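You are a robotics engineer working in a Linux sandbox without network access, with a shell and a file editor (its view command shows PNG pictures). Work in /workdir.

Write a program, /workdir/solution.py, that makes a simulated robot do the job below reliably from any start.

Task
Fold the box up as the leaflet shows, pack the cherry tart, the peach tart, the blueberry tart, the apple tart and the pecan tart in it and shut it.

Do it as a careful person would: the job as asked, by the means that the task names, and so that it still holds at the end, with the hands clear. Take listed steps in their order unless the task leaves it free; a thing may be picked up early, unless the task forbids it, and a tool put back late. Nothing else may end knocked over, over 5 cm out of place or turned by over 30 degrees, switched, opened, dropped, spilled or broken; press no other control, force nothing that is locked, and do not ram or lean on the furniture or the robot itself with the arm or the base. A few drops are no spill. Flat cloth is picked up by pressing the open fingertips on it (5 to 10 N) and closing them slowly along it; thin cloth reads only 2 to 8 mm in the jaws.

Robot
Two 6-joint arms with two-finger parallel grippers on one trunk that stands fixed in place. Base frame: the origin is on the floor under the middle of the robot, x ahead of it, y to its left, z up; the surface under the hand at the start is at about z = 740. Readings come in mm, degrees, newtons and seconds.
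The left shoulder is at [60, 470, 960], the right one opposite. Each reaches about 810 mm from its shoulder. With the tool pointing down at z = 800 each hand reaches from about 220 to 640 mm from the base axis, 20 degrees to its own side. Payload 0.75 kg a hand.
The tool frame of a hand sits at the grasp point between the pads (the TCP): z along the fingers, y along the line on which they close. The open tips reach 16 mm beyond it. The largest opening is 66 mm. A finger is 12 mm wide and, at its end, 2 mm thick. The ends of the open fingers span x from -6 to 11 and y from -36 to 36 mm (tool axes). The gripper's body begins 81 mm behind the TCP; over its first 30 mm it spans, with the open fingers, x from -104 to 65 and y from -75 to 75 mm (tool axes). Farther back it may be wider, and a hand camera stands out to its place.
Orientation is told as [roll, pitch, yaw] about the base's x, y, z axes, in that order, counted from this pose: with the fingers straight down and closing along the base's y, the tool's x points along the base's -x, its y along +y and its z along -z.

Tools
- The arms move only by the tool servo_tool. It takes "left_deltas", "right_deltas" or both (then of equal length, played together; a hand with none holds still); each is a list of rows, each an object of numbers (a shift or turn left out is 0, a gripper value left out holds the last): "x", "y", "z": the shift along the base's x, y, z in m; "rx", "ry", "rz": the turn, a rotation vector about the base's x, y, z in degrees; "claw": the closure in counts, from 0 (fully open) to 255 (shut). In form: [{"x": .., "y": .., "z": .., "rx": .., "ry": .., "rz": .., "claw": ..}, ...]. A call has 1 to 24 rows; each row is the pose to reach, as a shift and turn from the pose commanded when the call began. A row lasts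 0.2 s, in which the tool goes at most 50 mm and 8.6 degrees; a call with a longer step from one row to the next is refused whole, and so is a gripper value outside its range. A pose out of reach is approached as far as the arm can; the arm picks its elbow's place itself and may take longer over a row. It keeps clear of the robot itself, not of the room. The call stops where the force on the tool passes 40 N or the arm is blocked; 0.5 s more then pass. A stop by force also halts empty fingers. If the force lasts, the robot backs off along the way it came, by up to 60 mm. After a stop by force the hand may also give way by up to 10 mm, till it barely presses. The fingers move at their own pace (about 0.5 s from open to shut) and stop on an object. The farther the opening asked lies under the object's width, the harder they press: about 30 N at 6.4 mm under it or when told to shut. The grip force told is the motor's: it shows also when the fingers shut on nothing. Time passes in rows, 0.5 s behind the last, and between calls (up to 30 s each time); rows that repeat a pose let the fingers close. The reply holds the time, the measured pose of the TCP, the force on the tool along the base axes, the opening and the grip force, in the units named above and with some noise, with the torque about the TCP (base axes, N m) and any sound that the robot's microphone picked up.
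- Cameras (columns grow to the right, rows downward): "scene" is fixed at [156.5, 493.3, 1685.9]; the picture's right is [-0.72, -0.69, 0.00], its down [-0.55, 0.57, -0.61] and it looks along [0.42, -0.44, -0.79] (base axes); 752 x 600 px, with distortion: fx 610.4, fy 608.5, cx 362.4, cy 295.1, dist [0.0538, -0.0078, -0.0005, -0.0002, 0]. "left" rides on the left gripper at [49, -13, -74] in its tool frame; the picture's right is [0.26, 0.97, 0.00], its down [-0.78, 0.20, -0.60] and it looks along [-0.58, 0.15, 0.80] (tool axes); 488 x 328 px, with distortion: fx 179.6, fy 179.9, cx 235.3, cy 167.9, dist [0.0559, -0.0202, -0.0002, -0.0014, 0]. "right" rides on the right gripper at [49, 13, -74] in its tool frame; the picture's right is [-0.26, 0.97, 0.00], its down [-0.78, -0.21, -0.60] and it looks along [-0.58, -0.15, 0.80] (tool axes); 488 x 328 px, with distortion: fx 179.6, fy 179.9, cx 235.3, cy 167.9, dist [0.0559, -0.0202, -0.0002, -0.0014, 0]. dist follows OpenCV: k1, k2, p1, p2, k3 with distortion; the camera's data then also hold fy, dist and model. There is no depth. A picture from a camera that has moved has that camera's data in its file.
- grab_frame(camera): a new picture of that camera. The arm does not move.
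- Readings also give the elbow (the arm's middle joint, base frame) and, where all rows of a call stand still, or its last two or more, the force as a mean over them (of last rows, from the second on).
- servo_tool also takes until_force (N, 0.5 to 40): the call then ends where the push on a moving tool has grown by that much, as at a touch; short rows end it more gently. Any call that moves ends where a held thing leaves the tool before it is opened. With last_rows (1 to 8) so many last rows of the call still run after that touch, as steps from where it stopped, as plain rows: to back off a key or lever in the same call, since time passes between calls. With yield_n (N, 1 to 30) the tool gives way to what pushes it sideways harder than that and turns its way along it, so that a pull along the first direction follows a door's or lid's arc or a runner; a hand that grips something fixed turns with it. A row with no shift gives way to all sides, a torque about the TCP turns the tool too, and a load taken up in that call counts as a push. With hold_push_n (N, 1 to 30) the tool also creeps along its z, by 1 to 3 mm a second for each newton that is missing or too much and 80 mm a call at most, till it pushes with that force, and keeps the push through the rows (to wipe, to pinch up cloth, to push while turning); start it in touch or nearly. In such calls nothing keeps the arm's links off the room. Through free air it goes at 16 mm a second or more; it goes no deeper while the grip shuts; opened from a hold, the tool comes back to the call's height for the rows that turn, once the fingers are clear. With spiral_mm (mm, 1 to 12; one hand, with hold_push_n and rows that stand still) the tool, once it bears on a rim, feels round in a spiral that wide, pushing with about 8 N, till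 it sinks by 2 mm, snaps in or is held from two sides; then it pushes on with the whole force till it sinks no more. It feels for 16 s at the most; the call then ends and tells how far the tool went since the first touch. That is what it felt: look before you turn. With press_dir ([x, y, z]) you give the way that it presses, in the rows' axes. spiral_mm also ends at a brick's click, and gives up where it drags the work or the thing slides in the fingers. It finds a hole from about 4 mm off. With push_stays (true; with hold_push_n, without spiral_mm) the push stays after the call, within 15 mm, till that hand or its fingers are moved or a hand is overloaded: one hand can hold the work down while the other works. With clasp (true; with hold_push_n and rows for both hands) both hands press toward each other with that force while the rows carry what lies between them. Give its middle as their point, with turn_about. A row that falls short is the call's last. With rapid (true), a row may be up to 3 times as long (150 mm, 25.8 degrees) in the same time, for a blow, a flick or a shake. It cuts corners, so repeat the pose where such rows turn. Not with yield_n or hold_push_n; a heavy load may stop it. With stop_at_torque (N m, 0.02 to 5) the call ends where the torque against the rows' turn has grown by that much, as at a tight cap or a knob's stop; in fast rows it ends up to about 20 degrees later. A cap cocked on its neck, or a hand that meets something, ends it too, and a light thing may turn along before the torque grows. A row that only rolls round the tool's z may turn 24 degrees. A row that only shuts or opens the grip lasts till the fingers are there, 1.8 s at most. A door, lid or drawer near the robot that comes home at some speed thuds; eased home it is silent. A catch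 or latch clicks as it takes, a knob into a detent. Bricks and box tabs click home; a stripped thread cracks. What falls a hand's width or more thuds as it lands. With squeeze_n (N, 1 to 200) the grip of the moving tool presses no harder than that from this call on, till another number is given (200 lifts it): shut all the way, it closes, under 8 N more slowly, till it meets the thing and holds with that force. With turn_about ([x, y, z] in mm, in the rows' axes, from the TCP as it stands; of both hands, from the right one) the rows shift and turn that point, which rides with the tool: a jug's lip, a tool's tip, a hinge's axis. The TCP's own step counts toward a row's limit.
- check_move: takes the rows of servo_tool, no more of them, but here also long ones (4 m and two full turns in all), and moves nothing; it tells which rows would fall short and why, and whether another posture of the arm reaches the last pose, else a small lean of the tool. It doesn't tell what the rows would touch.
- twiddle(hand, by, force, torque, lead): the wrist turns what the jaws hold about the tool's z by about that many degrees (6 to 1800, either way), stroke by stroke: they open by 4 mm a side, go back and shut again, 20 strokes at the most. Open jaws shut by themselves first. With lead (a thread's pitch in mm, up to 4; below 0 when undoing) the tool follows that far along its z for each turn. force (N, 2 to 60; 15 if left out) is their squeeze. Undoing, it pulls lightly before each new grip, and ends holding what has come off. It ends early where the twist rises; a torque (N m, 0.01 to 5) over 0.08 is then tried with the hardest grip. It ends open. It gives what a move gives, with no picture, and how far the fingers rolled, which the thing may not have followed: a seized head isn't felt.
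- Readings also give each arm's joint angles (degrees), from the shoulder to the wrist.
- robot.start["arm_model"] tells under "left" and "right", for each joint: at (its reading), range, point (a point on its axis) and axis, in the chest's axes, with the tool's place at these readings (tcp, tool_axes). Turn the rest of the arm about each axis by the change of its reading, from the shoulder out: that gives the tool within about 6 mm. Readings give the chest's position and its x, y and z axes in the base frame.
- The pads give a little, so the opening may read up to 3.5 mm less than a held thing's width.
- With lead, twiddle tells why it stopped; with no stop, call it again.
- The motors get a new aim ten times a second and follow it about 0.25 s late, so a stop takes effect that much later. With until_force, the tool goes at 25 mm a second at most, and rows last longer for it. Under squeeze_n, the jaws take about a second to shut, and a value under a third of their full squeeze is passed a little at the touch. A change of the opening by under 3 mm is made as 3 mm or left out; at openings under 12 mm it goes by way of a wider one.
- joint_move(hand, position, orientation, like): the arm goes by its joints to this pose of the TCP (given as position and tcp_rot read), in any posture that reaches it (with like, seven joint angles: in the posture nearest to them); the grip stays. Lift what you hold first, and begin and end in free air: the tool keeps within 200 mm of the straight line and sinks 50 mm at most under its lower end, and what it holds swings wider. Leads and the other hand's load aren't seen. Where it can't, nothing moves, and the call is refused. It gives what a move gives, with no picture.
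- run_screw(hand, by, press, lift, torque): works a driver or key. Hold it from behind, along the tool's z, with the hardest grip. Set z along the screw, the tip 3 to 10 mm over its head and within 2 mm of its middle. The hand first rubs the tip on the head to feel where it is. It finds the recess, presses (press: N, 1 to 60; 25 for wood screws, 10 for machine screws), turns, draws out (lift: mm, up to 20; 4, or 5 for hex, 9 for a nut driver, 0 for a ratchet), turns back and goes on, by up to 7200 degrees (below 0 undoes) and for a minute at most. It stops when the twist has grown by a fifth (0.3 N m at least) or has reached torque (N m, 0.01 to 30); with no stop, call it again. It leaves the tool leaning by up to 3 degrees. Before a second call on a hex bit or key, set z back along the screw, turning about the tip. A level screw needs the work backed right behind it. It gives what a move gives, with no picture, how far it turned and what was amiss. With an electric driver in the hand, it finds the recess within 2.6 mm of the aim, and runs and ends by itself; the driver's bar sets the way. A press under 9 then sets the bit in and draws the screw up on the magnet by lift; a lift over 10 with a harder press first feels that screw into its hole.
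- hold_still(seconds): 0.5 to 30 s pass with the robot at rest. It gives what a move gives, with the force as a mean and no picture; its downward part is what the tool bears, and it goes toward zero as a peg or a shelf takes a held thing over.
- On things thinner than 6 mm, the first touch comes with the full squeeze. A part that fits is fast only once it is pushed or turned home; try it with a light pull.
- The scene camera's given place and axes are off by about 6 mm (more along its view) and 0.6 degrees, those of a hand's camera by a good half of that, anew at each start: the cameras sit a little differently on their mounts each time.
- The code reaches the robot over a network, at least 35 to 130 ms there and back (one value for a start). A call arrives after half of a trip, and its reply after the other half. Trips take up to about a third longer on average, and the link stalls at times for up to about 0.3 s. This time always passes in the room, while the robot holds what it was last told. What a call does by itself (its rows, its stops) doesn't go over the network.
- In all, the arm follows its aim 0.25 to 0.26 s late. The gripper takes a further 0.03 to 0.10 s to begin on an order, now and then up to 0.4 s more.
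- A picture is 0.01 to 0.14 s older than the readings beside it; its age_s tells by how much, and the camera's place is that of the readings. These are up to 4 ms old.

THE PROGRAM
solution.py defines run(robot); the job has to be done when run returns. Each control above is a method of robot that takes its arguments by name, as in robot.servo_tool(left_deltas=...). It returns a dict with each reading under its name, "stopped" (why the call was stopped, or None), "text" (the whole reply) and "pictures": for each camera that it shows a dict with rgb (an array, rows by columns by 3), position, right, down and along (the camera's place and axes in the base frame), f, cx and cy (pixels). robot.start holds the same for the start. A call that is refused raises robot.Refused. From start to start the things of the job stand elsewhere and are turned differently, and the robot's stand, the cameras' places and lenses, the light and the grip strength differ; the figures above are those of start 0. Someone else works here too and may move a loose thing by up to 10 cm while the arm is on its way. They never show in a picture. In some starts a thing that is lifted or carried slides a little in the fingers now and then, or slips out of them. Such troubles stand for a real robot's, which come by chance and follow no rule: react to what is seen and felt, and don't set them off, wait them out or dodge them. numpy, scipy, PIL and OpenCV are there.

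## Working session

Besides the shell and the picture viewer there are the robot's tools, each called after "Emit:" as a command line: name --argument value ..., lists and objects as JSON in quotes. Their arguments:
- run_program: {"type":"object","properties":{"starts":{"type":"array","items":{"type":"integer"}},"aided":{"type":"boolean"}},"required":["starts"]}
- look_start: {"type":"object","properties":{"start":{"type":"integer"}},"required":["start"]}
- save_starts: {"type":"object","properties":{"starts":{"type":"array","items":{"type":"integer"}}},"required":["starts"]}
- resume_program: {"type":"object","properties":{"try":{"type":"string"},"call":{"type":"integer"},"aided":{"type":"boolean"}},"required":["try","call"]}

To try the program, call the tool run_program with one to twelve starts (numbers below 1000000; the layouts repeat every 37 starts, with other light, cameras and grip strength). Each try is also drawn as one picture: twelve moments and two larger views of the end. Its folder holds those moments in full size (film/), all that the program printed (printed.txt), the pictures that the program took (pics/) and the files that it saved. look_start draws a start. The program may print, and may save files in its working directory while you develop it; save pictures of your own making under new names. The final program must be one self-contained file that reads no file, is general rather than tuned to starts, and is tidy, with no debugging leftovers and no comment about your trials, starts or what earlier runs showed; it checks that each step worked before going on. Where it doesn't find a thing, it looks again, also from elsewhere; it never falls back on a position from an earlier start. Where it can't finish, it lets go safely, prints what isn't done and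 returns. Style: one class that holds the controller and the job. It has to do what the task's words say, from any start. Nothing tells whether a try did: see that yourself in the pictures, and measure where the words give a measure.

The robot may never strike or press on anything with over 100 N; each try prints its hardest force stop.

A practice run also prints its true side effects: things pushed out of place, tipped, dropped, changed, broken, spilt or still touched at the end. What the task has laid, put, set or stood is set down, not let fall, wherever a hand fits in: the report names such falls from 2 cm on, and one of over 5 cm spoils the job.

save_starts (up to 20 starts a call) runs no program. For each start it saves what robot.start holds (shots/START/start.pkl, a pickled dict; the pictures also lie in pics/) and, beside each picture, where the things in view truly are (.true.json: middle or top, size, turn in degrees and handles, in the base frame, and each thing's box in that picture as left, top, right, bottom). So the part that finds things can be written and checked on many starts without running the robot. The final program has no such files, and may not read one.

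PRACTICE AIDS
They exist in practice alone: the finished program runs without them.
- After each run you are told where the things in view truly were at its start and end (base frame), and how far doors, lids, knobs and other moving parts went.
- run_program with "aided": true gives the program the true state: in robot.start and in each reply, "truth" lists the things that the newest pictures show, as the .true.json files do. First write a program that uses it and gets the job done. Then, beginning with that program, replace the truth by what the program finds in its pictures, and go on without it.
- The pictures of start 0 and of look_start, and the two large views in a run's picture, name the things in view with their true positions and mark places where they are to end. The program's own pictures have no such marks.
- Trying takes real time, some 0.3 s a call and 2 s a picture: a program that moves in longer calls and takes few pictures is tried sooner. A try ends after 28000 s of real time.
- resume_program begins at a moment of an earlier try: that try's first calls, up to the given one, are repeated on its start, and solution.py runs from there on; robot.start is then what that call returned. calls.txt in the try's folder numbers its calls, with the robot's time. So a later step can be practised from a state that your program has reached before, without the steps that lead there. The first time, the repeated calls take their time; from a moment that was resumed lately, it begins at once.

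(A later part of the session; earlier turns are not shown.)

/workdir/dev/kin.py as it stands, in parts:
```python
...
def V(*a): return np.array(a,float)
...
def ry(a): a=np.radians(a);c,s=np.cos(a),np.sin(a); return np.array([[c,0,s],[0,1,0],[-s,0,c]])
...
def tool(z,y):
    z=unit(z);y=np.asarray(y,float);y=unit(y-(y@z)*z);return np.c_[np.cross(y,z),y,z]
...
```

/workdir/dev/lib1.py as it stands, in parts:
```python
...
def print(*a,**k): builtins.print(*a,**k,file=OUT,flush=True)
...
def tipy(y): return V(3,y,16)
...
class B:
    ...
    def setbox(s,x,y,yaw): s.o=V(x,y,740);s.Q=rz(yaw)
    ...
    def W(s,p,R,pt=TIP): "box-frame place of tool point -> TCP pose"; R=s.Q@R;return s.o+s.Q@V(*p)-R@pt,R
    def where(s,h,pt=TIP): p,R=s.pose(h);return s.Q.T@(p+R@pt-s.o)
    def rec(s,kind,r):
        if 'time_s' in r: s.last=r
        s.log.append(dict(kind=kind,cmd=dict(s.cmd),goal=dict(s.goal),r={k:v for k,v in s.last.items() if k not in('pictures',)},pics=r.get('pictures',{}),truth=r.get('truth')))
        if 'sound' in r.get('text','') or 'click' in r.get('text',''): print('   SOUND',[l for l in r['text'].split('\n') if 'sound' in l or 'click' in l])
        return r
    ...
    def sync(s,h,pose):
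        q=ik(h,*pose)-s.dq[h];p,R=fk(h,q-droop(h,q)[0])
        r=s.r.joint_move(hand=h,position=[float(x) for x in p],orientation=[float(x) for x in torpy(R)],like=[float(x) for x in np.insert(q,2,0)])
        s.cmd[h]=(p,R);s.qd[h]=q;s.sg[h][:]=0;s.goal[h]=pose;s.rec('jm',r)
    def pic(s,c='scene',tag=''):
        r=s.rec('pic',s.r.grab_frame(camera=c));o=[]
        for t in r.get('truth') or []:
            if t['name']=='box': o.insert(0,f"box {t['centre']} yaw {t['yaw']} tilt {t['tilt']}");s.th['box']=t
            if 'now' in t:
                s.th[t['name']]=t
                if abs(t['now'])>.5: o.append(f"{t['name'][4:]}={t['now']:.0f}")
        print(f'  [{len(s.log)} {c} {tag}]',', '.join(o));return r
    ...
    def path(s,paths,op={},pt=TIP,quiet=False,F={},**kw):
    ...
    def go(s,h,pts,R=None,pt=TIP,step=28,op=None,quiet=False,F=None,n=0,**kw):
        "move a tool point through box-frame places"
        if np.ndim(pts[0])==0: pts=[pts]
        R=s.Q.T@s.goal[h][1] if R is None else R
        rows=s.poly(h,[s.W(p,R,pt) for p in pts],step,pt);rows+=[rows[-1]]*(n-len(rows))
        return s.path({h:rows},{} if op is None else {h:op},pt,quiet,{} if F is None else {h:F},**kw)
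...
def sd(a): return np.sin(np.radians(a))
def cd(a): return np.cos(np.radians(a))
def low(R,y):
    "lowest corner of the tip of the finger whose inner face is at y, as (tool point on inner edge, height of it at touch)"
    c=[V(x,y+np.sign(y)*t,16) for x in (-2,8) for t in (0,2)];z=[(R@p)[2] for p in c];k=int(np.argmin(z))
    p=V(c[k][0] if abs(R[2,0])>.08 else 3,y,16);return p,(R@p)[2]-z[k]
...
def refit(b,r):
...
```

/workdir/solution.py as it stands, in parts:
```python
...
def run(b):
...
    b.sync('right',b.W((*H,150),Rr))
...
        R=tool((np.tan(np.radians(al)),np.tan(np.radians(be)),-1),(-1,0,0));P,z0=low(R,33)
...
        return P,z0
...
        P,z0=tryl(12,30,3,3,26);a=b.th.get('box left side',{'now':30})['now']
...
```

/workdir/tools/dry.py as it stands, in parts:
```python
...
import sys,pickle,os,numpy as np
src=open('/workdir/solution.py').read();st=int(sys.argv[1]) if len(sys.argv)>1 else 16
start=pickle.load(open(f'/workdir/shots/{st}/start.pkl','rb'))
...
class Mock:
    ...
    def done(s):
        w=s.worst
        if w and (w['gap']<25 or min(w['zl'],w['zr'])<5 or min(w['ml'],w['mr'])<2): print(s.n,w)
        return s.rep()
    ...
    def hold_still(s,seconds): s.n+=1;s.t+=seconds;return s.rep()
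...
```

View /workdir/start0/pics/000_scene.png

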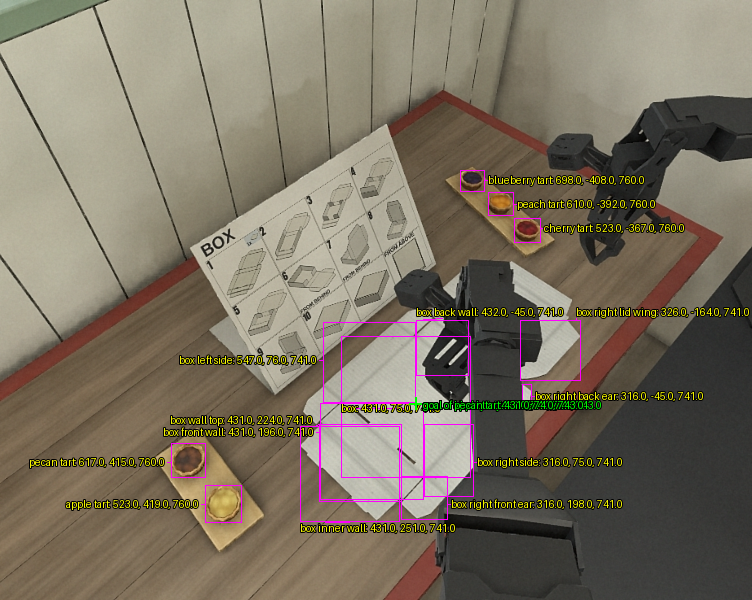

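```bash
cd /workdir
cat > dev/e3.py <<'E'
@wrap
def run(b):
    b.setbox(349.5,18.5,176.2);Y=-60
    b.sync('left',b.W((-146,Y,100),tool((.2,.6,-.87),(-1,0,0)),tipy(33)))
    Rr=tool((-.1,-.7,-.7),(1,0,0));H=(10,10)
    b.sync('right',b.W((*H,150),Rr))
    b.go('right',(*H,20),op=0,quiet=True);b.go('right',(*H,6),step=5,quiet=True);b.go('right',(*H,6),F=(0,0,-24),n=4)
    def tryl(al,be,sq,Fx,zt):
        print('==',al,be,sq,Fx)
        R=tool((np.tan(np.radians(al)),np.tan(np.radians(be)),-1),(-1,0,0));P,z0=low(R,33)
        b.go('left',(-144,Y,14),R,P,quiet=True,op=66);b.go('left',(-143,Y,z0),pt=P,step=3,F=(0,0,-4),quiet=True)
        b.go('left',(-140.5,Y,z0),pt=P,F=(1,0,-4),n=3)
        b.go('left',(-140.5,Y,z0),pt=P,F=(Fx,0,-4),n=6,op=0,squeeze_n=sq)
        b.go('left',(-140.5,Y,z0+zt),pt=P,step=2,F=(Fx,0,0));refit(b,b.pic('left'))
        return P,z0
    for a in ((12,30,2,2),(12,30,4,4),(12,30,3,1.5),(20,35,2,2),(20,35,4,3),(8,35,3,3)):
        P,z0=tryl(*a,8)
        b.go('left',(-150,Y,14),pt=P,F=(0,0,0),quiet=True,step=6,op=66)
    for k in range(4):
        P,z0=tryl(12,30,3,3,26);a=b.th['box left side']['now']
        b.go('left',(-152,Y,24),pt=P,F=(0,0,0),quiet=True,step=6,op=66);b.pic('left','released')
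        if a>20: break
    b.go('left',(-150,Y,3),pt=P,quiet=True,step=8)
    def arc(t,r,h=0): return (-91.5-r*cd(t),Y,1.5+r*sd(t)-h)
    b.go('left',[(-138,Y,3)]+[arc(t,48,8) for t in (25,35,45,55,65,75)],pt=P,step=6);b.pic('left')
    b.go('left',[arc(t,38) for t in range(85,141,10)],pt=P,step=7);b.pic('left')
    b.go('left',[arc(t,38) for t in range(145,171,10)]+[(-54,Y,6)],pt=P,step=7);b.pic('left')
    b.go('left',(-54,Y,6),pt=P,F=(0,0,-8),n=4);b.pic('left')
    b.go('left',[arc(t,42) for t in range(160,69,-15)]+[(-125,Y,70)],pt=P,step=12,F=(0,0,0));b.pic('left','released');b.pic('right');b.pic('scene')
    b.rec('hold',b.r.hold_still(seconds=20));b.pic('left','later')
E
cat dev/kin.py dev/vis.py dev/lib1.py dev/e3.py > solution.py; sed -i "s/for k in range(4):/for k in range(4):/" solution.py; python3 - <<'E'
import re
s=open('/workdir/solution.py').read().replace("b.th['box left side']['now']","b.th.get('box left side',{'now':30})['now']")
open('/workdir/solution.py','w').write(s)
E
python3 tools/dry.py 16
```

```text
1 jm left [ 31.6  43.5  65.9  39.2  66.9 -85.9]
2 jm right [ 53.   20.3 103.3  56.   21.2 -84.2]
5 {'zl': 156, 'ml': 26, 'zr': -3, 'mr': 27, 'gap': 111}
6 {'zl': 71, 'ml': 17, 'zr': -3, 'mr': 27, 'gap': 113}
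7 {'zl': 47, 'ml': 15, 'zr': -3, 'mr': 27, 'gap': 107}
8 {'zl': 69, 'ml': 18, 'zr': -3, 'mr': 27, 'gap': 106}
9 {'zl': 68, 'ml': 18, 'zr': -3, 'mr': 27, 'gap': 102}
10 {'zl': 72, 'ml': 18, 'zr': -3, 'mr': 27, 'gap': 102}
12 {'zl': 67, 'ml': 16, 'zr': -3, 'mr': 27, 'gap': 111}
13 {'zl': 90, 'ml': 19, 'zr': -3, 'mr': 27, 'gap': 116}
14 {'zl': 46, 'ml': 15, 'zr': -3, 'mr': 27, 'gap': 106}
15 {'zl': 69, 'ml': 18, 'zr': -3, 'mr': 27, 'gap': 106}
16 {'zl': 67, 'ml': 17, 'zr': -3, 'mr': 27, 'gap': 92}
17 {'zl': 71, 'ml': 18, 'zr': -3, 'mr': 27, 'gap': 93}
19 {'zl': 66, 'ml': 16, 'zr': -3, 'mr': 27, 'gap': 107}
20 {'zl': 90, 'ml': 19, 'zr': -3, 'mr': 27, 'gap': 116}
21 {'zl': 46, 'ml': 15, 'zr': -3, 'mr': 27, 'gap': 106}
22 {'zl': 69, 'ml': 18, 'zr': -3, 'mr': 27, 'gap': 106}
23 {'zl': 69, 'ml': 18, 'zr': -3, 'mr': 27, 'gap': 104}
24 {'zl': 72, 'ml': 18, 'zr': -3, 'mr': 27, 'gap': 104}
26 {'zl': 67, 'ml': 16, 'zr': -3, 'mr': 27, 'gap': 112}
27 {'zl': 63, 'ml': 13, 'zr': -3, 'mr': 27, 'gap': 127}
28 {'zl': 41, 'ml': 11, 'zr': -3, 'mr': 27, 'gap': 127}
29 {'zl': 61, 'ml': 14, 'zr': -3, 'mr': 27, 'gap': 125}
30 {'zl': 61, 'ml': 13, 'zr': -3, 'mr': 27, 'gap': 121}
31 {'zl': 65, 'ml': 14, 'zr': -3, 'mr': 27, 'gap': 123}
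33 {'zl': 59, 'ml': 11, 'zr': -3, 'mr': 27, 'gap': 130}
34 {'zl': 82, 'ml': 15, 'zr': -3, 'mr': 27, 'gap': 127}
35 {'zl': 38, 'ml': 11, 'zr': -3, 'mr': 27, 'gap': 123}
36 {'zl': 61, 'ml': 14, 'zr': -3, 'mr': 27, 'gap': 125}
37 {'zl': 61, 'ml': 13, 'zr': -3, 'mr': 27, 'gap': 116}
38 {'zl': 64, 'ml': 14, 'zr': -3, 'mr': 27, 'gap': 117}
40 {'zl': 59, 'ml': 11, 'zr': -3, 'mr': 27, 'gap': 127}
41 {'zl': 79, 'ml': 18, 'zr': -3, 'mr': 27, 'gap': 115}
42 {'zl': 39, 'ml': 18, 'zr': -3, 'mr': 27, 'gap': 102}
43 {'zl': 59, 'ml': 20, 'zr': -3, 'mr': 27, 'gap': 104}
44 {'zl': 57, 'ml': 20, 'zr': -3, 'mr': 27, 'gap': 94}
45 {'zl': 61, 'ml': 20, 'zr': -3, 'mr': 27, 'gap': 95}
47 {'zl': 58, 'ml': 19, 'zr': -3, 'mr': 27, 'gap': 108}
48 {'zl': 67, 'ml': 17, 'zr': -3, 'mr': 27, 'gap': 113}
49 {'zl': 47, 'ml': 15, 'zr': -3, 'mr': 27, 'gap': 107}
50 {'zl': 69, 'ml': 18, 'zr': -3, 'mr': 27, 'gap': 106}
51 {'zl': 68, 'ml': 17, 'zr': -3, 'mr': 27, 'gap': 97}
52 {'zl': 70, 'ml': 18, 'zr': -3, 'mr': 27, 'gap': 98}
54 {'zl': 80, 'ml': 16, 'zr': -3, 'mr': 27, 'gap': 112}
56 {'zl': 56, 'ml': 14, 'zr': -3, 'mr': 27, 'gap': 116}
57 {'zl': 78, 'ml': 18, 'zr': -3, 'mr': 27, 'gap': 88}
59 {'zl': 98, 'ml': 29, 'zr': -3, 'mr': 27, 'gap': 72}
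61 {'zl': 57, 'ml': 28, 'zr': -3, 'mr': 27, 'gap': 42}
63 {'zl': 46, 'ml': 27, 'zr': -3, 'mr': 27, 'gap': 36}
65 {'zl': 75, 'ml': 26, 'zr': -3, 'mr': 27, 'gap': 53}
calls 70 time 98
```

Emit:
run_program --starts '[16]' --aided true

```text
start 16: the program ran to its end; ended at 140 s after 94 calls; force stops 1, the hardest at 40 N; side effects: tart box left side is still touched; picture: runs/012_start16/film.png
truly, at the start (base frame, mm): box middle [349.0, 18.0, 741.0], turned 176.0 degrees; cherry tart middle [596.0, -591.0, 760.0], turned 21.0 degrees; box inside top [349.0, 17.0, 743.0], turned 176.0 degrees; peach tart middle [568.0, -506.0, 760.0], turned 61.0 degrees; blueberry tart middle [531.0, -424.0, 760.0], turned 101.0 degrees; apple tart middle [508.0, 412.0, 760.0], turned 141.0 degrees; pecan tart middle [471.0, 499.0, 760.0], turned -179.0 degrees; box front wall middle [357.0, 139.0, 741.0], turned to -0.0 degrees (shut 90.0, open 0.0); box wall top middle [359.0, 166.0, 741.0], turned to -0.0 degrees (shut 90.0, open 0.0); box inner wall middle [361.0, 193.0, 741.0], turned to 0.0 degrees (shut 90.0, open 0.0); box right front ear middle [242.0, 149.0, 741.0], turned to -0.0 degrees (shut 90.0, open 0.0); box right side middle [233.0, 26.0, 741.0], turned to 0.0 degrees (shut 90.0, open 0.0); box left front ear middle [472.0, 133.0, 741.0], turned to -0.0 degrees (shut 90.0, open 0.0); box left side middle [464.0, 10.0, 741.0], turned to 0.0 degrees (shut 90.0, open 0.0); box back wall middle [340.0, -102.0, 741.0], turned to -0.0 degrees (shut 90.0, open 0.0); box lid flap middle [325.0, -328.0, 741.0], turned to 0.0 degrees (shut 90.0, open 0.0)
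truly, at the end (base frame, mm): box middle [237.0, -9.0, 742.0], turned -163.0 degrees; cherry tart middle [596.0, -591.0, 760.0], turned 21.0 degrees; box inside top [238.0, -10.0, 743.0], turned -163.0 degrees; peach tart middle [568.0, -506.0, 760.0], turned 61.0 degrees; blueberry tart middle [531.0, -424.0, 760.0], turned 101.0 degrees; apple tart middle [508.0, 412.0, 760.0], turned 141.0 degrees; pecan tart middle [471.0, 499.0, 760.0], turned -179.0 degrees; box left side middle [348.0, 25.0, 742.0], turned to 0.9 degrees (shut 90.0, open 0.0); box left back ear middle [383.0, -90.0, 742.0], turned to 0.4 degrees (shut 90.0, open 0.0); box left front ear middle [312.0, 142.0, 742.0], turned to 0.7 degrees (shut 90.0, open 0.0); box back wall middle [272.0, -124.0, 741.0], turned to -0.0 degrees (shut 90.0, open 0.0); box front wall middle [202.0, 107.0, 741.0], turned to -0.0 degrees (shut 90.0, open 0.0); box wall top middle [194.0, 133.0, 741.0], turned to 0.0 degrees (shut 90.0, open 0.0); box inner wall middle [186.0, 159.0, 742.0], turned to 0.0 degrees (shut 90.0, open 0.0); box right side middle [127.0, -42.0, 742.0], turned to 0.1 degrees (shut 90.0, open 0.0); box left lid wing middle [408.0, -207.0, 742.0], turned to 0.0 degrees (shut 90.0, open 0.0)
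truly, parts that move: box front wall turns from 90 (shut) to 0 (open) degrees: -0 at the start, -0 to 0.1 on the way, -0 at the end; box wall top turns from 90 (shut) to 0 (open) degrees: -0 at the start, -0 to -0 on the way, 0 at the end; box inner wall turns from 90 (shut) to 0 (open) degrees: 0 at the start, 0 to 0 on the way, 0 at the end; box right front ear turns from 90 (shut) to 0 (open) degrees: -0 at the start, -0 to -0 on the way, -0 at the end; box right side turns from 90 (shut) to 0 (open) degrees: 0 at the start, 0 to 0.1 on the way, 0.1 at the end; box left front ear turns from 90 (shut) to 0 (open) degrees: -0 at the start, -0 to 1 on the way, 0.7 at the end; box left side turns from 90 (shut) to 0 (open) degrees: 0 at the start, -0.4 to 6.3 on the way, 0.9 at the end; box back wall turns from 90 (shut) to 0 (open) degrees: -0 at the start, -0 to -0 on the way, -0 at the end
```

```bash
cd /workdir; cat $(ls -d runs/*|tail -1)/out.txt
```

```text
#5 t=9.0 right goal [10. 10.  6.] err [ 0.3 -1.5  1.5] F [ 0.3 -9.9 25.9] op 0.0 16.5 
== 12 30 2 2
#8 t=13.1 left goal [-140.5  -60.     0.3] err [-0.4 -1.   0.6] F [-7.4  2.1  0.5] op 66.0 0.1 
#9 t=14.9 left goal [-140.5  -60.     0.3] err [-1.4 -1.2  1.2] F [-9.5  1.9 -2.9] op 56.9 5.5 
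#10 t=16.5 left goal [-140.5  -60.     8.3] err [ 9.5  6.2 -2.3] F [-6.6  4.  -3.6] op 47.3 0.1 
  [11 left ] box [347.0, 19.0, 741.0] yaw 177.0 tilt 0
== 12 30 4 4
#15 t=21.3 left goal [-140.5  -60.     0.3] err [-0.5 -0.6  0.8] F [-12.1   3.    0.3] op 66.0 0.0 
#16 t=23.6 left goal [-140.5  -60.     0.3] err [ 1.8 -0.   1.3] F [-20.3   4.1  -3. ] op 64.4 6.3 
#17 t=25.6 left goal [-140.5  -60.     8.3] err [20.8 11.8 -4.8] F [-4.6  3.  -2.7] op 50.4 0.0 
  [18 left ] box [347.0, 18.0, 741.0] yaw 177.0 tilt 0, left front ear=1
== 12 30 3 1.5
#22 t=30.6 left goal [-140.5  -60.     0.3] err [-0.7 -1.8  1. ] F [-6.7  0.4  0.5] op 66.0 0.1 
#23 t=32.5 left goal [-140.5  -60.     0.3] err [-0.1 -0.2  0.7] F [-6.1 -0.6  0.5] op 61.9 2.7 
#24 t=34.5 left goal [-140.5  -60.     8.3] err [ 0.  -1.  -2.3] F [-14.7   3.7  -5. ] op 60.6 3.9 
  [25 left ] box [346.0, 18.0, 741.0] yaw 177.0 tilt 0, left front ear=1, left side=6
== 20 35 2 2
#29 t=39.6 left goal [-140.5  -60.     0.5] err [-0.5 -0.1  0.9] F [-10.8   2.9   0.3] op 66.0 1.4 
#30 t=41.4 left goal [-140.5  -60.     0.5] err [ 0.1 -0.7  0.9] F [-7.5  0.6 -1.3] op 63.1 2.7 
#31 t=43.8 left goal [-140.5  -60.     8.5] err [-0.  -1.4 -0.1] F [-0.9  0.4  0.3] op 53.6 0.0 stopped in row 4 (right hand): the force on the tool passed its limit at 40 N (the readings are from after the stop); the commanded pose is now the measured one
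  [32 left ] box [344.0, 19.0, 741.0] yaw 178.0 tilt 0, left front ear=1
== 20 35 4 3
#36 t=48.6 left goal [-140.5  -60.     0.5] err [-0.1 -0.5  0.8] F [-3.4  0.1  4.5] op 65.8 0.0 
#37 t=50.4 left goal [-140.5  -60.     0.5] err [14.  10.9  0.4] F [-0.2 -0.9  0.5] op 42.8 0.2 
#38 t=52.6 left goal [-140.5  -60.     8.5] err [18.9 10.1 -7.2] F [-2.1  1.2 -2.3] op 9.8 0.0 
  [39 left ] box [322.0, 20.0, 742.0] yaw -178.0 tilt 0, left front ear=1
== 8 35 3 3
#43 t=58.2 left goal [-140.5  -60.     0.2] err [-1.8  1.9  3.2] F [-9.4  3.7  3.4] op 66.0 0.0 
#44 t=60.0 left goal [-140.5  -60.     0.2] err [11.   9.   2.8] F [-4.5  0.7  1.6] op 45.6 0.7 
#45 t=61.8 left goal [-140.5  -60.     8.2] err [18.8  8.3 -6.8] F [-4.   2.6 -3.2] op 19.4 0.0 
  [46 left ] box [312.0, 11.0, 741.0] yaw -178.0 tilt 0, left front ear=1
== 12 30 3 3
#50 t=67.2 left goal [-140.5  -60.     0.3] err [-1.   2.1  3. ] F [-8.4  3.1  2.9] op 66.0 0.1 
#51 t=69.2 left goal [-140.5  -60.     0.3] err [14.8  9.8  2.7] F [-1.7  1.  -0.5] op 45.5 0.1 
#52 t=72.4 left goal [-140.5  -60.    26.3] err [ 21.3   6.2 -10.5] F [-2.2  2.  -4.9] op 0.0 12.4 
  [53 left ] box [311.0, 7.0, 741.0] yaw -178.0 tilt 0, left front ear=1
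  [55 left released] box [311.0, 7.0, 741.0] yaw -178.0 tilt 0, left front ear=1
== 12 30 3 3
#58 t=77.9 left goal [-140.5  -60.     0.3] err [-0.7 -0.8  1.1] F [-3.6 -2.7  5.2] op 65.7 0.0 
#59 t=79.8 left goal [-140.5  -60.     0.3] err [16.6  9.1 -1. ] F [-2.7  1.5 -0.9] op 39.8 0.1 
#60 t=83.0 left goal [-140.5  -60.    26.3] err [ 22.1   7.4 -11. ] F [-2.5  1.8 -3.6] op 0.0 12.0 
  [61 left ] box [274.0, 2.0, 741.0] yaw -170.0 tilt 0, left front ear=1
  [63 left released] box [274.0, 2.0, 741.0] yaw -170.0 tilt 0, left front ear=1
== 12 30 3 3
#66 t=89.1 left goal [-140.5  -60.     0.3] err [-1.1  0.1  0.9] F [-5.9  0.2  5.7] op 66.0 0.2 
#67 t=91.1 left goal [-140.5  -60.     0.3] err [18.   6.1 -1.2] F [-1.7  1.7 -1. ] op 40.6 0.2 
#68 t=94.3 left goal [-140.5  -60.    26.3] err [ 22.7   4.1 -10.1] F [-1.8  2.2 -4.2] op 0.0 4.1 
  [69 left ] box [238.0, -8.0, 742.0] yaw -163.0 tilt 0, left front ear=1
  [71 left released] box [238.0, -8.0, 742.0] yaw -163.0 tilt 0, left front ear=1
== 12 30 3 3
#74 t=100.4 left goal [-140.5  -60.     0.3] err [-1.2 -0.9  0.1] F [-3.7 -3.7 11.7] op 65.8 0.1 
#75 t=102.2 left goal [-140.5  -60.     0.3] err [ 0.7 -0.1 -0.1] F [-11.5  -2.1   6.3] op 62.1 4.3 
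#76 t=106.1 left goal [-140.5  -60.    26.3] err [21.1  1.2 -7.1] F [-1.5  4.9 -4.2] op 49.0 0.0 
  [77 left ] box [238.0, -8.0, 742.0] yaw -163.0 tilt 0, left front ear=1
  [79 left released] box [238.0, -8.0, 742.0] yaw -163.0 tilt 0, left front ear=1
#81 t=112.0 left goal [-103.9  -60.    39.9] err [ 1.3 -0.7 -5.8] F [-2.6  5.6 -3.4] op 66.0 0.0 
  [82 left ] box [237.0, -9.0, 742.0] yaw -163.0 tilt 0, left side=1, left front ear=1
#83 t=114.1 left goal [-64.6 -60.   28.4] err [ 1.2  1.1 -3.2] F [-0.6  1.9  3.1] op 66.0 0.0 
  [84 left ] box [237.0, -9.0, 742.0] yaw -163.0 tilt 0, left side=1, left front ear=1
#85 t=115.4 left goal [-54. -60.   6.] err [-2.2  0.7  7.6] F [-0.9  1.5  2.2] op 66.0 0.0 
  [86 left ] box [237.0, -9.0, 742.0] yaw -163.0 tilt 0, left side=1, left front ear=1
#87 t=116.5 left goal [-54. -60.   6.] err [-2.   0.6  6.9] F [-1.2  0.7  2.3] op 66.0 0.1 
  [88 left ] box [237.0, -9.0, 742.0] yaw -163.0 tilt 0, left side=1, left front ear=1
#89 t=119.3 left goal [-125.  -60.   70.] err [-2.7  7.4 11.4] F [ 1.  -0.3 -4.9] op 66.0 0.0 
  [90 left released] box [237.0, -9.0, 742.0] yaw -163.0 tilt 0, left side=1, left front ear=1
  [91 right ] box [237.0, -9.0, 742.0] yaw -163.0 tilt 0, left side=1, left front ear=1
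  [92 scene ] box [237.0, -9.0, 742.0] yaw -163.0 tilt 0, left side=1, left front ear=1
  [94 left later] box [237.0, -9.0, 742.0] yaw -163.0 tilt 0, left side=1, left front ear=1
```

```bash
cd /workdir
cat > dev/e4.py <<'E'
@wrap
def run(b):
    b.setbox(349.5,18.5,176.2);Y=-50
    def ori(al,be,s): return ry(-al*s)@tool((0,np.tan(np.radians(be)),-1),(-s,0,0))
    b.sync('left',b.W((-146,Y,100),ori(7,20,1),tipy(30)))
    Rr=tool((-.1,-.7,-.7),(1,0,0));H=(10,10)
    b.sync('right',b.W((10,120,200),Rr))
    def tryl(be,sq,Fz,a1,a2):
        print('==',be,sq,Fz,a1,a2);s=1
        R=ori(7,be,s);P,z0=low(R,30);Pi=V(P[0],-30,16)
        b.go('left',(-145*s,Y,16),R,P,quiet=True,op=60,squeeze_n=200);b.go('left',(-144*s,Y,z0),pt=P,step=4,F=(0,0,-Fz*.5),quiet=True)
        b.go('left',(-137*s,Y,z0),pt=P,F=(s*2,0,-Fz*.5),step=2,n=5)
        x=b.where('left',P)[0]
        b.go('left',(x+60*s,Y,3),ori(a1,be,s),Pi,F=(0,0,-Fz),n=5)
        b.go('left',(x+60*s,Y,3),pt=Pi,n=5,op=0,squeeze_n=sq)
        rows=[b.W((x+60*s,Y,3),ori(a,be,s),Pi) for a in np.arange(a1,a2-.1,-1.5)]
        b.path({'left':rows},pt=Pi);refit(b,b.pic('left'))
        b.go('left',(x+60*s,Y,3),pt=Pi,n=3,op=66,quiet=True)
        b.go('left',(x+60*s,Y,20),pt=Pi,F=(0,0,0),quiet=True,step=8);refit(b,b.pic('left','released'))
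    for a in ((20,4,12,2),(20,6,12,2),(20,3,12,3),(20,4,12,1),(5,4,12,2),(30,4,12,2)): tryl(*a,-7)
    for k in range(3):
        tryl(20,4,12,2,-30)
        if b.th.get('box left side',{'now':30})['now']>8: break
    R=ori(15,30,1);P,z0=low(R,33)
    b.go('left',(-152,Y,40),R,P,quiet=True)
    b.go('right',(*H,20),op=0,quiet=True);b.go('right',(*H,6),step=5,quiet=True);b.go('right',(*H,6),F=(0,0,-15),n=4)
    b.go('left',(-150,Y,3),pt=P,quiet=True,step=8)
    def arc(t,r,h=0): return (-91.5-r*cd(t),Y,1.5+r*sd(t)-h)
    b.go('left',[(-136,Y,4)]+[arc(t,48,8) for t in (25,35,45,55,65,75)],pt=P,step=6);b.pic('left')
    b.go('left',[arc(t,38) for t in range(85,141,10)],pt=P,step=7);b.pic('left')
    b.go('left',[arc(t,38) for t in range(145,171,10)]+[(-54,Y,6)],pt=P,step=7);b.pic('left')
    b.go('left',(-54,Y,6),pt=P,F=(0,0,-8),n=4);b.pic('left')
    b.go('left',[arc(t,42) for t in range(160,69,-15)]+[(-125,Y,70)],pt=P,step=12,F=(0,0,0));b.pic('left','released');b.pic('right');b.pic('scene')
    b.rec('hold',b.r.hold_still(seconds=20));b.pic('left','later')
E
cat dev/kin.py dev/vis.py dev/lib1.py dev/e4.py > solution.py; sed -i "s/min(w\['zl'\],w\['zr'\])<5/min(w['zl'],w['zr'])<-5/" tools/dry.py; python3 tools/dry.py 16
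```

```text
1 jm left [ 37.8  46.4  55.3  21.7  71.1 -66.2]
2 jm right [ 42.5   1.5 120.3  56.9  29.6 -91.6]
calls 91 time 130
```

Emit:
run_program --starts '[16]' --aided true

```text
start 16: the program ran to its end; ended at 188 s after 104 calls; force stops 0; side effects: tart box right side is still touched; tart box left side is still touched; picture: runs/013_start16/film.png
truly, at the start (base frame, mm): box middle [349.0, 18.0, 741.0], turned 176.0 degrees; cherry tart middle [596.0, -591.0, 760.0], turned 21.0 degrees; box inside top [349.0, 17.0, 743.0], turned 176.0 degrees; peach tart middle [568.0, -506.0, 760.0], turned 61.0 degrees; blueberry tart middle [531.0, -424.0, 760.0], turned 101.0 degrees; apple tart middle [508.0, 412.0, 760.0], turned 141.0 degrees; pecan tart middle [471.0, 499.0, 760.0], turned -179.0 degrees; box front wall middle [357.0, 139.0, 741.0], turned to -0.0 degrees (shut 90.0, open 0.0); box wall top middle [359.0, 166.0, 741.0], turned to -0.0 degrees (shut 90.0, open 0.0); box inner wall middle [361.0, 193.0, 741.0], turned to 0.0 degrees (shut 90.0, open 0.0); box right front ear middle [242.0, 149.0, 741.0], turned to -0.0 degrees (shut 90.0, open 0.0); box right side middle [233.0, 26.0, 741.0], turned to 0.0 degrees (shut 90.0, open 0.0); box left front ear middle [472.0, 133.0, 741.0], turned to -0.0 degrees (shut 90.0, open 0.0); box left side middle [464.0, 10.0, 741.0], turned to 0.0 degrees (shut 90.0, open 0.0); box back wall middle [340.0, -102.0, 741.0], turned to -0.0 degrees (shut 90.0, open 0.0); box lid flap middle [325.0, -328.0, 741.0], turned to 0.0 degrees (shut 90.0, open 0.0)
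truly, at the end (base frame, mm): box middle [237.0, -1.0, 753.0], turned -161.0 degrees; cherry tart middle [596.0, -591.0, 760.0], turned 21.0 degrees; box inside top [237.0, -2.0, 754.0], turned -161.0 degrees; peach tart middle [568.0, -506.0, 760.0], turned 61.0 degrees; blueberry tart middle [531.0, -424.0, 760.0], turned 101.0 degrees; apple tart middle [508.0, 412.0, 760.0], turned 141.0 degrees; pecan tart middle [471.0, 499.0, 760.0], turned -179.0 degrees; box left side middle [345.0, 37.0, 765.0], turned to 0.7 degrees (shut 90.0, open 0.0); box left front ear middle [305.0, 153.0, 767.0], turned to 0.0 degrees (shut 90.0, open 0.0); box back wall middle [276.0, -115.0, 751.0], turned to 0.7 degrees (shut 90.0, open 0.0); box right side middle [128.0, -38.0, 742.0], turned to 2.1 degrees (shut 90.0, open 0.0); box front wall middle [197.0, 114.0, 755.0], turned to 0.0 degrees (shut 90.0, open 0.0); box right back ear middle [168.0, -152.0, 740.0], turned to 0.0 degrees (shut 90.0, open 0.0); box wall top middle [188.0, 139.0, 755.0], turned to 0.0 degrees (shut 90.0, open 0.0); box left back ear middle [385.0, -76.0, 763.0], turned to 0.0 degrees (shut 90.0, open 0.0); box inner wall middle [179.0, 165.0, 755.0], turned to -0.0 degrees (shut 90.0, open 0.0)
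truly, parts that move: box front wall turns from 90 (shut) to 0 (open) degrees: -0 at the start, -0 to -0 on the way, 0 at the end; box wall top turns from 90 (shut) to 0 (open) degrees: -0 at the start, -0 to -0 on the way, 0 at the end; box inner wall turns from 90 (shut) to 0 (open) degrees: 0 at the start, 0 to 0 on the way, -0 at the end; box right front ear turns from 90 (shut) to 0 (open) degrees: -0 at the start, -0 to -0 on the way, -0 at the end; box right side turns from 90 (shut) to 0 (open) degrees: 0 at the start, -0.3 to 2.1 on the way, 2.1 at the end; box left front ear turns from 90 (shut) to 0 (open) degrees: -0 at the start, -0 to -0 on the way, 0 at the end; box left side turns from 90 (shut) to 0 (open) degrees: 0 at the start, 0 to 0.9 on the way, 0.7 at the end; box back wall turns from 90 (shut) to 0 (open) degrees: -0 at the start, -0.1 to 0.7 on the way, 0.7 at the end
```

```bash
cd /workdir; cat $(ls -d runs/*|tail -1)/out.txt
```

```text
== 20 4 12 2 -7
#5 t=8.9 left goal [-137.   -50.     0.2] err [ 1.8 -1.1  0.7] F [-11.8   2.9   2.5] op 60.6 1.2 
#6 t=10.5 left goal [-75.2 -50.    3. ] err [ 1.7 -1.3  0.3] F [-6.9  4.7  7.4] op 60.1 0.6 
#7 t=16.9 left goal [-75.2 -50.    3. ] err [-0.3 -2.1  0.5] F [-5.7  5.   4.7] op 51.0 4.2 
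#8 t=19.5 left goal [-75.2 -50.    3. ] err [ 4.1 -1.6 -0.4] F [-2.1  1.5  4.7] op 37.6 0.3 
  [9 left ] box [344.0, 18.0, 742.0] yaw 177.0 tilt 0
  [12 left released] box [333.0, 16.0, 742.0] yaw 179.0 tilt 0
== 20 6 12 2 -7
#15 t=26.5 left goal [-137.   -50.     0.2] err [ 2.4 -1.3  0.6] F [-9.9  2.7  3.8] op 60.5 1.5 
#16 t=28.1 left goal [-74.6 -50.    3. ] err [3.6 0.2 0.1] F [-3.9  4.7  7.3] op 60.1 0.3 
#17 t=34.5 left goal [-74.6 -50.    3. ] err [ 3.2 -1.1 -0. ] F [-3.9  4.   3.7] op 58.8 3.5 
#18 t=37.0 left goal [-74.6 -50.    3. ] err [ 7.  -0.5 -0.4] F [-1.5  3.4  7.6] op 46.8 1.2 
  [19 left ] box [327.0, 15.0, 741.0] yaw 180.0 tilt 0
  [22 left released] box [320.0, 16.0, 742.0] yaw -179.0 tilt 0
== 20 3 12 3 -7
#25 t=43.9 left goal [-137.   -50.     0.2] err [ 3.2 -1.2  0.1] F [-5.7  1.4 -2.2] op 60.5 0.3 
#26 t=45.5 left goal [-73.8 -50.    3. ] err [4.3 1.6 0.5] F [-2.8  4.9  6.9] op 59.1 0.1 
#27 t=52.0 left goal [-73.8 -50.    3. ] err [2.4 0.2 0.7] F [-2.7  4.3  4. ] op 54.0 3.0 
#28 t=54.1 left goal [-73.8 -50.    3. ] err [ 7.6 -0.6 -0.7] F [-2.3  6.2  7.8] op 41.6 1.1 
  [29 left ] box [311.0, 15.0, 741.0] yaw -178.0 tilt 0
  [32 left released] box [300.0, 16.0, 742.0] yaw -175.0 tilt 0
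== 20 4 12 1 -7
#35 t=61.0 left goal [-137.   -50.     0.2] err [ 4.6 -0.2  0.2] F [-7.4  1.1  2.2] op 60.5 0.7 
#36 t=62.6 left goal [-72.4 -50.    3. ] err [ 3.9  0.6 -0.2] F [-5.6  7.3  5.9] op 59.9 0.1 
#37 t=69.0 left goal [-72.4 -50.    3. ] err [ 2.2 -2.7  0.2] F [-3.   3.6  3.2] op 52.1 1.9 
#38 t=70.8 left goal [-72.4 -50.    3. ] err [ 6.2 -2.7 -0.5] F [0.1 2.3 7.3] op 41.1 0.7 
  [39 left ] box [290.0, 15.0, 741.0] yaw -174.0 tilt 0
  [42 left released] box [277.0, 13.0, 742.0] yaw -171.0 tilt 0
== 5 4 12 2 -7
#45 t=78.0 left goal [-137.   -50.     0.2] err [ 5.8  0.2 -0. ] F [-6.2  5.4  1.1] op 60.3 0.2 
#46 t=79.7 left goal [-71.2 -50.    3. ] err [ 2.3 -0.8 -0.9] F [-1.6  4.4  3.8] op 60.3 0.3 
#47 t=86.1 left goal [-71.2 -50.    3. ] err [ 0.9 -1.2 -0.2] F [-1.8  3.2  1.9] op 57.5 2.7 
#48 t=88.9 left goal [-71.2 -50.    3. ] err [ 4.2 -2.5 -1.6] F [-1.6  1.9  1. ] op 39.1 0.1 
  [49 left ] box [271.0, 12.0, 741.0] yaw -171.0 tilt 0
  [52 left released] box [261.0, 10.0, 742.0] yaw -169.0 tilt 0
== 30 4 12 2 -7
#55 t=96.6 left goal [-137.   -50.     0.2] err [5.9 0.  0.3] F [-4.   1.8 -2.2] op 60.1 0.1 
#56 t=98.3 left goal [-71.1 -50.    3. ] err [ 7.   0.3 -0.5] F [0.2 6.5 6.6] op 60.8 1.6 
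#57 t=105.5 left goal [-71.1 -50.    3. ] err [ 0.8 -2.9  0.3] F [-0.6  2.3  4.9] op 43.6 4.8 
#58 t=107.6 left goal [-71.1 -50.    3. ] err [ 5.  -2.8 -1.6] F [0.2 1.3 5. ] op 28.5 0.9 
  [59 left ] box [249.0, 4.0, 742.0] yaw -167.0 tilt 0
  [62 left released] box [235.0, -5.0, 741.0] yaw -163.0 tilt 0
== 20 4 12 2 -30
#65 t=114.7 left goal [-137.   -50.     0.2] err [-0.3 -2.5 -0.1] F [-11.3   5.4   0.7] op 61.5 3.9 
#66 t=116.3 left goal [-77.3 -50.    3. ] err [-1.2 -3.  -0.3] F [-5.7  7.   4.6] op 61.1 3.0 
#67 t=122.7 left goal [-77.3 -50.    3. ] err [-0.8 -4.  -0.6] F [-4.1  5.2  2.3] op 61.1 2.9 
#68 t=128.1 left goal [-77.3 -50.    3. ] err [  1.6 -11.8 -12.8] F [-0.8 -2.4  2.3] op 0.0 3.1 
  [69 left ] box [243.0, 0.0, 741.0] yaw -165.0 tilt 0, left side=1
  [72 left released] box [237.0, -5.0, 742.0] yaw -163.0 tilt 0, left side=1
== 20 4 12 2 -30
#75 t=135.9 left goal [-137.   -50.     0.2] err [ 0.7 -2.1  0.6] F [-10.3   6.    2.4] op 61.2 2.9 
#76 t=137.5 left goal [-76.3 -50.    3. ] err [-1.  -2.7 -0.5] F [-3.6  6.4  5. ] op 60.8 2.5 
#77 t=143.9 left goal [-76.3 -50.    3. ] err [-0.9 -3.9 -0.8] F [-5.7  6.1  2.4] op 60.8 1.9 
#78 t=149.0 left goal [-76.3 -50.    3. ] err [  1.8  -9.2 -11.6] F [-0.1  0.8  1.7] op 8.1 0.0 
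  [79 left ] box [241.0, 0.0, 742.0] yaw -164.0 tilt 0
  [82 left released] box [236.0, -5.0, 741.0] yaw -163.0 tilt 0
== 20 4 12 2 -30
#85 t=156.8 left goal [-137.   -50.     0.2] err [-0.2 -2.4  0.1] F [-10.2   5.5   0.1] op 61.6 4.3 
#86 t=158.4 left goal [-77.2 -50.    3. ] err [-0.8 -3.7 -0.7] F [-5.1  7.4  4.9] op 61.2 2.1 
#87 t=164.8 left goal [-77.2 -50.    3. ] err [-0.6 -3.9 -0.5] F [-3.4  5.6  2.7] op 61.2 2.1 
#88 t=170.1 left goal [-77.2 -50.    3. ] err [  2.  -9. -12.] F [-0.3 -0.3  1.9] op 0.0 17.0 
  [89 left ] box [244.0, 0.0, 742.0] yaw -164.0 tilt 0, left side=1
  [92 left released] box [238.0, -4.0, 742.0] yaw -163.0 tilt 0, left side=1
#96 t=179.0 right goal [10. 10.  6.] err [-11.6  16.2  46.2] F [1.9 3.1 2.5] op 0.0 16.3 
#98 t=184.2 left goal [-103.9  -50.    39.9] err [-26.8  -0.6   8.3] F [-18.    6.2  -0.7] op 66.0 0.2 
  [99 left ] box [232.0, -7.0, 763.0] yaw -163.0 tilt 10, left side=1
#100 t=186.3 left goal [-64.6 -50.   28.4] err [-66.2  -5.1  12.2] F [-30.7   1.1   3.7] op 66.0 0.3 
  [101 left ] box [232.0, -4.0, 759.0] yaw -162.0 tilt 8, left side=1, right side=2
#102 t=187.7 left goal [-54. -50.   6.] err [-83.1  -9.1  22.7] F [-2.6 -0.7 -2.2] op 66.0 0.1 stopped in row 4 (left hand): the arm was blocked (hand on something outside); the commanded pose is now the measured one
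  [103 left ] box [237.0, -1.0, 753.0] yaw -161.0 tilt 6, left side=1, back wall=1, right side=2
Traceback (most recent call last):
  File "solution.py", line 189, in run
    try: f(b)
         ~^^^
  File "solution.py", line 245, in run
    b.go('left',(-54,Y,6),pt=P,F=(0,0,-8),n=4);b.pic('left')
    ~~~~^^^^^^^^^^^^^^^^^^^^^^^^^^^^^^^^^^^^^^
  File "solution.py", line 181, in go
    return s.path({h:rows},{} if op is None else {h:op},pt,quiet,{} if F is None else {h:F},**kw)
           ~~~~~~^^^^^^^^^^^^^^^^^^^^^^^^^^^^^^^^^^^^^^^^^^^^^^^^^^^^^^^^^^^^^^^^^^^^^^^^^^^^^^^^
  File "solution.py", line 160, in path
    r=s.r.servo_tool(**args,**kw);s.last=r
Refused: row 1 steps farther than a row can; nothing moved
```

```bash
cd /workdir
cat > dev/e5.py <<'E'
@wrap
def run(b):
    b.setbox(349.5,18.5,176.2)
    def ori(n,al,be):
        n=V(*n,0);t=np.cross(V(0,0,1),n)
        return tool(-n*np.tan(np.radians(al))+t*np.tan(np.radians(be))+V(0,0,-1),n)
    b.sync('left',b.W((0,-210,80),ori((0,-1),35,0),tipy(33)))
    Rr=tool((-.25,-.45,-.85),(1,0,0));H=(0,-20)
    b.sync('right',b.W((*H,120),Rr))
    def hold(H):
        b.go('right',(*H,20),op=0,quiet=True,F=(0,0,0));b.go('right',(*H,4),step=5,quiet=True);b.go('right',(*H,4),F=(0,0,-16),n=4,quiet=True)
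    def tryl(E,n,al,be,Fn,zt,name):
        R=ori(n,al,be);P,z0=low(R,33);n=V(*n,0);E=V(*E,z0);Z=V(0,0,1)
        b.go('left',E+5*n+14*Z,R,P,quiet=True,op=66);b.go('left',E+5*n,pt=P,step=3,F=(0,0,-4),quiet=True);e0=b.where('left',P)-E
        b.go('left',E,pt=P,F=-Fn*n-3*Z,step=1.2,quiet=True);o=[b.where('left',P)-E]
        b.go('left',E+.5*Z,pt=P,F=-Fn*n,step=.1,quiet=True);o.append(b.where('left',P)-E)
        for z in (4,zt): b.go('left',E+z*Z,pt=P,step=1,quiet=True);o.append(b.where('left',P)-E)
        print('==',name,al,be,Fn,'z0 %.1f'%e0[2],' '.join('(%.1f %.1f)'%(-e@n,e[2]) for e in o),end='');refit(b,b.pic('left'))
        b.go('left',E+10*n+14*Z,pt=P,F=(0,0,0),quiet=True,step=6)
    hold((0,-20))
    for al in (55,45,35,20,55,45,35,20): tryl((0,-196.8),(0,-1),al,0,4,10,'front')
    hold((-70,0))
    for al in (55,45,35,20): tryl((-112,-152.2),(0,-1),al,0,3,9,'ear')
    hold((20,-45))
    b.go('left',(-150,-150,50),quiet=True)
    for al,be in ((30,-40),(35,-45),(30,-40),(35,-45)): tryl((-139.8,-70),(-1,0),al,be,4,8,'side')
E
cat dev/kin.py dev/vis.py dev/lib1.py dev/e5.py > solution.py; python3 tools/dry.py 16
```

```text
1 jm left [ 24.9  14.6 120.7  52.4  42.  -23.7]
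2 jm right [ 60.8  30.2  85.4  -3.2  31.6 -25.9]
calls 140 time 181
```

Emit:
run_program --starts '[16]' --aided true

```text
start 16: the program ran to its end; ended at 148 s after 109 calls; force stops 0; side effects: tart box is still touched; picture: runs/014_start16/film.png
truly, at the start (base frame, mm): box middle [349.0, 18.0, 741.0], turned 176.0 degrees; cherry tart middle [596.0, -591.0, 760.0], turned 21.0 degrees; box inside top [349.0, 17.0, 743.0], turned 176.0 degrees; peach tart middle [568.0, -506.0, 760.0], turned 61.0 degrees; blueberry tart middle [531.0, -424.0, 760.0], turned 101.0 degrees; apple tart middle [508.0, 412.0, 760.0], turned 141.0 degrees; pecan tart middle [471.0, 499.0, 760.0], turned -179.0 degrees; box front wall middle [357.0, 139.0, 741.0], turned to -0.0 degrees (shut 90.0, open 0.0); box wall top middle [359.0, 166.0, 741.0], turned to -0.0 degrees (shut 90.0, open 0.0); box inner wall middle [361.0, 193.0, 741.0], turned to 0.0 degrees (shut 90.0, open 0.0); box right front ear middle [242.0, 149.0, 741.0], turned to -0.0 degrees (shut 90.0, open 0.0); box right side middle [233.0, 26.0, 741.0], turned to 0.0 degrees (shut 90.0, open 0.0); box left front ear middle [472.0, 133.0, 741.0], turned to -0.0 degrees (shut 90.0, open 0.0); box left side middle [464.0, 10.0, 741.0], turned to 0.0 degrees (shut 90.0, open 0.0); box back wall middle [340.0, -102.0, 741.0], turned to -0.0 degrees (shut 90.0, open 0.0); box lid flap middle [325.0, -328.0, 741.0], turned to 0.0 degrees (shut 90.0, open 0.0)
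truly, at the end (base frame, mm): box middle [321.0, 18.0, 741.0], turned 178.0 degrees; cherry tart middle [596.0, -591.0, 760.0], turned 21.0 degrees; box inside top [321.0, 16.0, 743.0], turned 178.0 degrees; peach tart middle [568.0, -506.0, 760.0], turned 61.0 degrees; blueberry tart middle [531.0, -424.0, 760.0], turned 101.0 degrees; apple tart middle [508.0, 412.0, 760.0], turned 141.0 degrees; pecan tart middle [471.0, 499.0, 760.0], turned -179.0 degrees; box left front ear middle [441.0, 136.0, 742.0], turned to 0.0 degrees (shut 90.0, open 0.0); box left side middle [437.0, 13.0, 742.0], turned to 0.1 degrees (shut 90.0, open 0.0); box front wall middle [326.0, 138.0, 742.0], turned to 0.0 degrees (shut 90.0, open 0.0); box wall top middle [327.0, 166.0, 742.0], turned to 1.0 degrees (shut 90.0, open 0.0); box right side middle [206.0, 22.0, 742.0], turned to 0.0 degrees (shut 90.0, open 0.0); box inner wall middle [328.0, 193.0, 743.0], turned to 1.1 degrees (shut 90.0, open 0.0); box back wall middle [316.0, -103.0, 741.0], turned to 0.0 degrees (shut 90.0, open 0.0); box right front ear middle [210.0, 144.0, 742.0], turned to 0.0 degrees (shut 90.0, open 0.0); box left back ear middle [432.0, -107.0, 742.0], turned to 0.1 degrees (shut 90.0, open 0.0)
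truly, parts that move: box front wall turns from 90 (shut) to 0 (open) degrees: -0 at the start, -0 to 9.1 on the way, 0 at the end; box wall top turns from 90 (shut) to 0 (open) degrees: -0 at the start, -0 to 4.4 on the way, 1 at the end; box inner wall turns from 90 (shut) to 0 (open) degrees: 0 at the start, 0 to 3.6 on the way, 1.1 at the end; box right front ear turns from 90 (shut) to 0 (open) degrees: -0 at the start, -0 to -0 on the way, 0 at the end; box right side turns from 90 (shut) to 0 (open) degrees: 0 at the start, 0 to 0 on the way, 0 at the end; box left front ear turns from 90 (shut) to 0 (open) degrees: -0 at the start, -0 to 7 on the way, 0 at the end; box left side turns from 90 (shut) to 0 (open) degrees: 0 at the start, 0 to 0.1 on the way, 0.1 at the end; box back wall turns from 90 (shut) to 0 (open) degrees: -0 at the start, -0 to -0 on the way, 0 at the end
```

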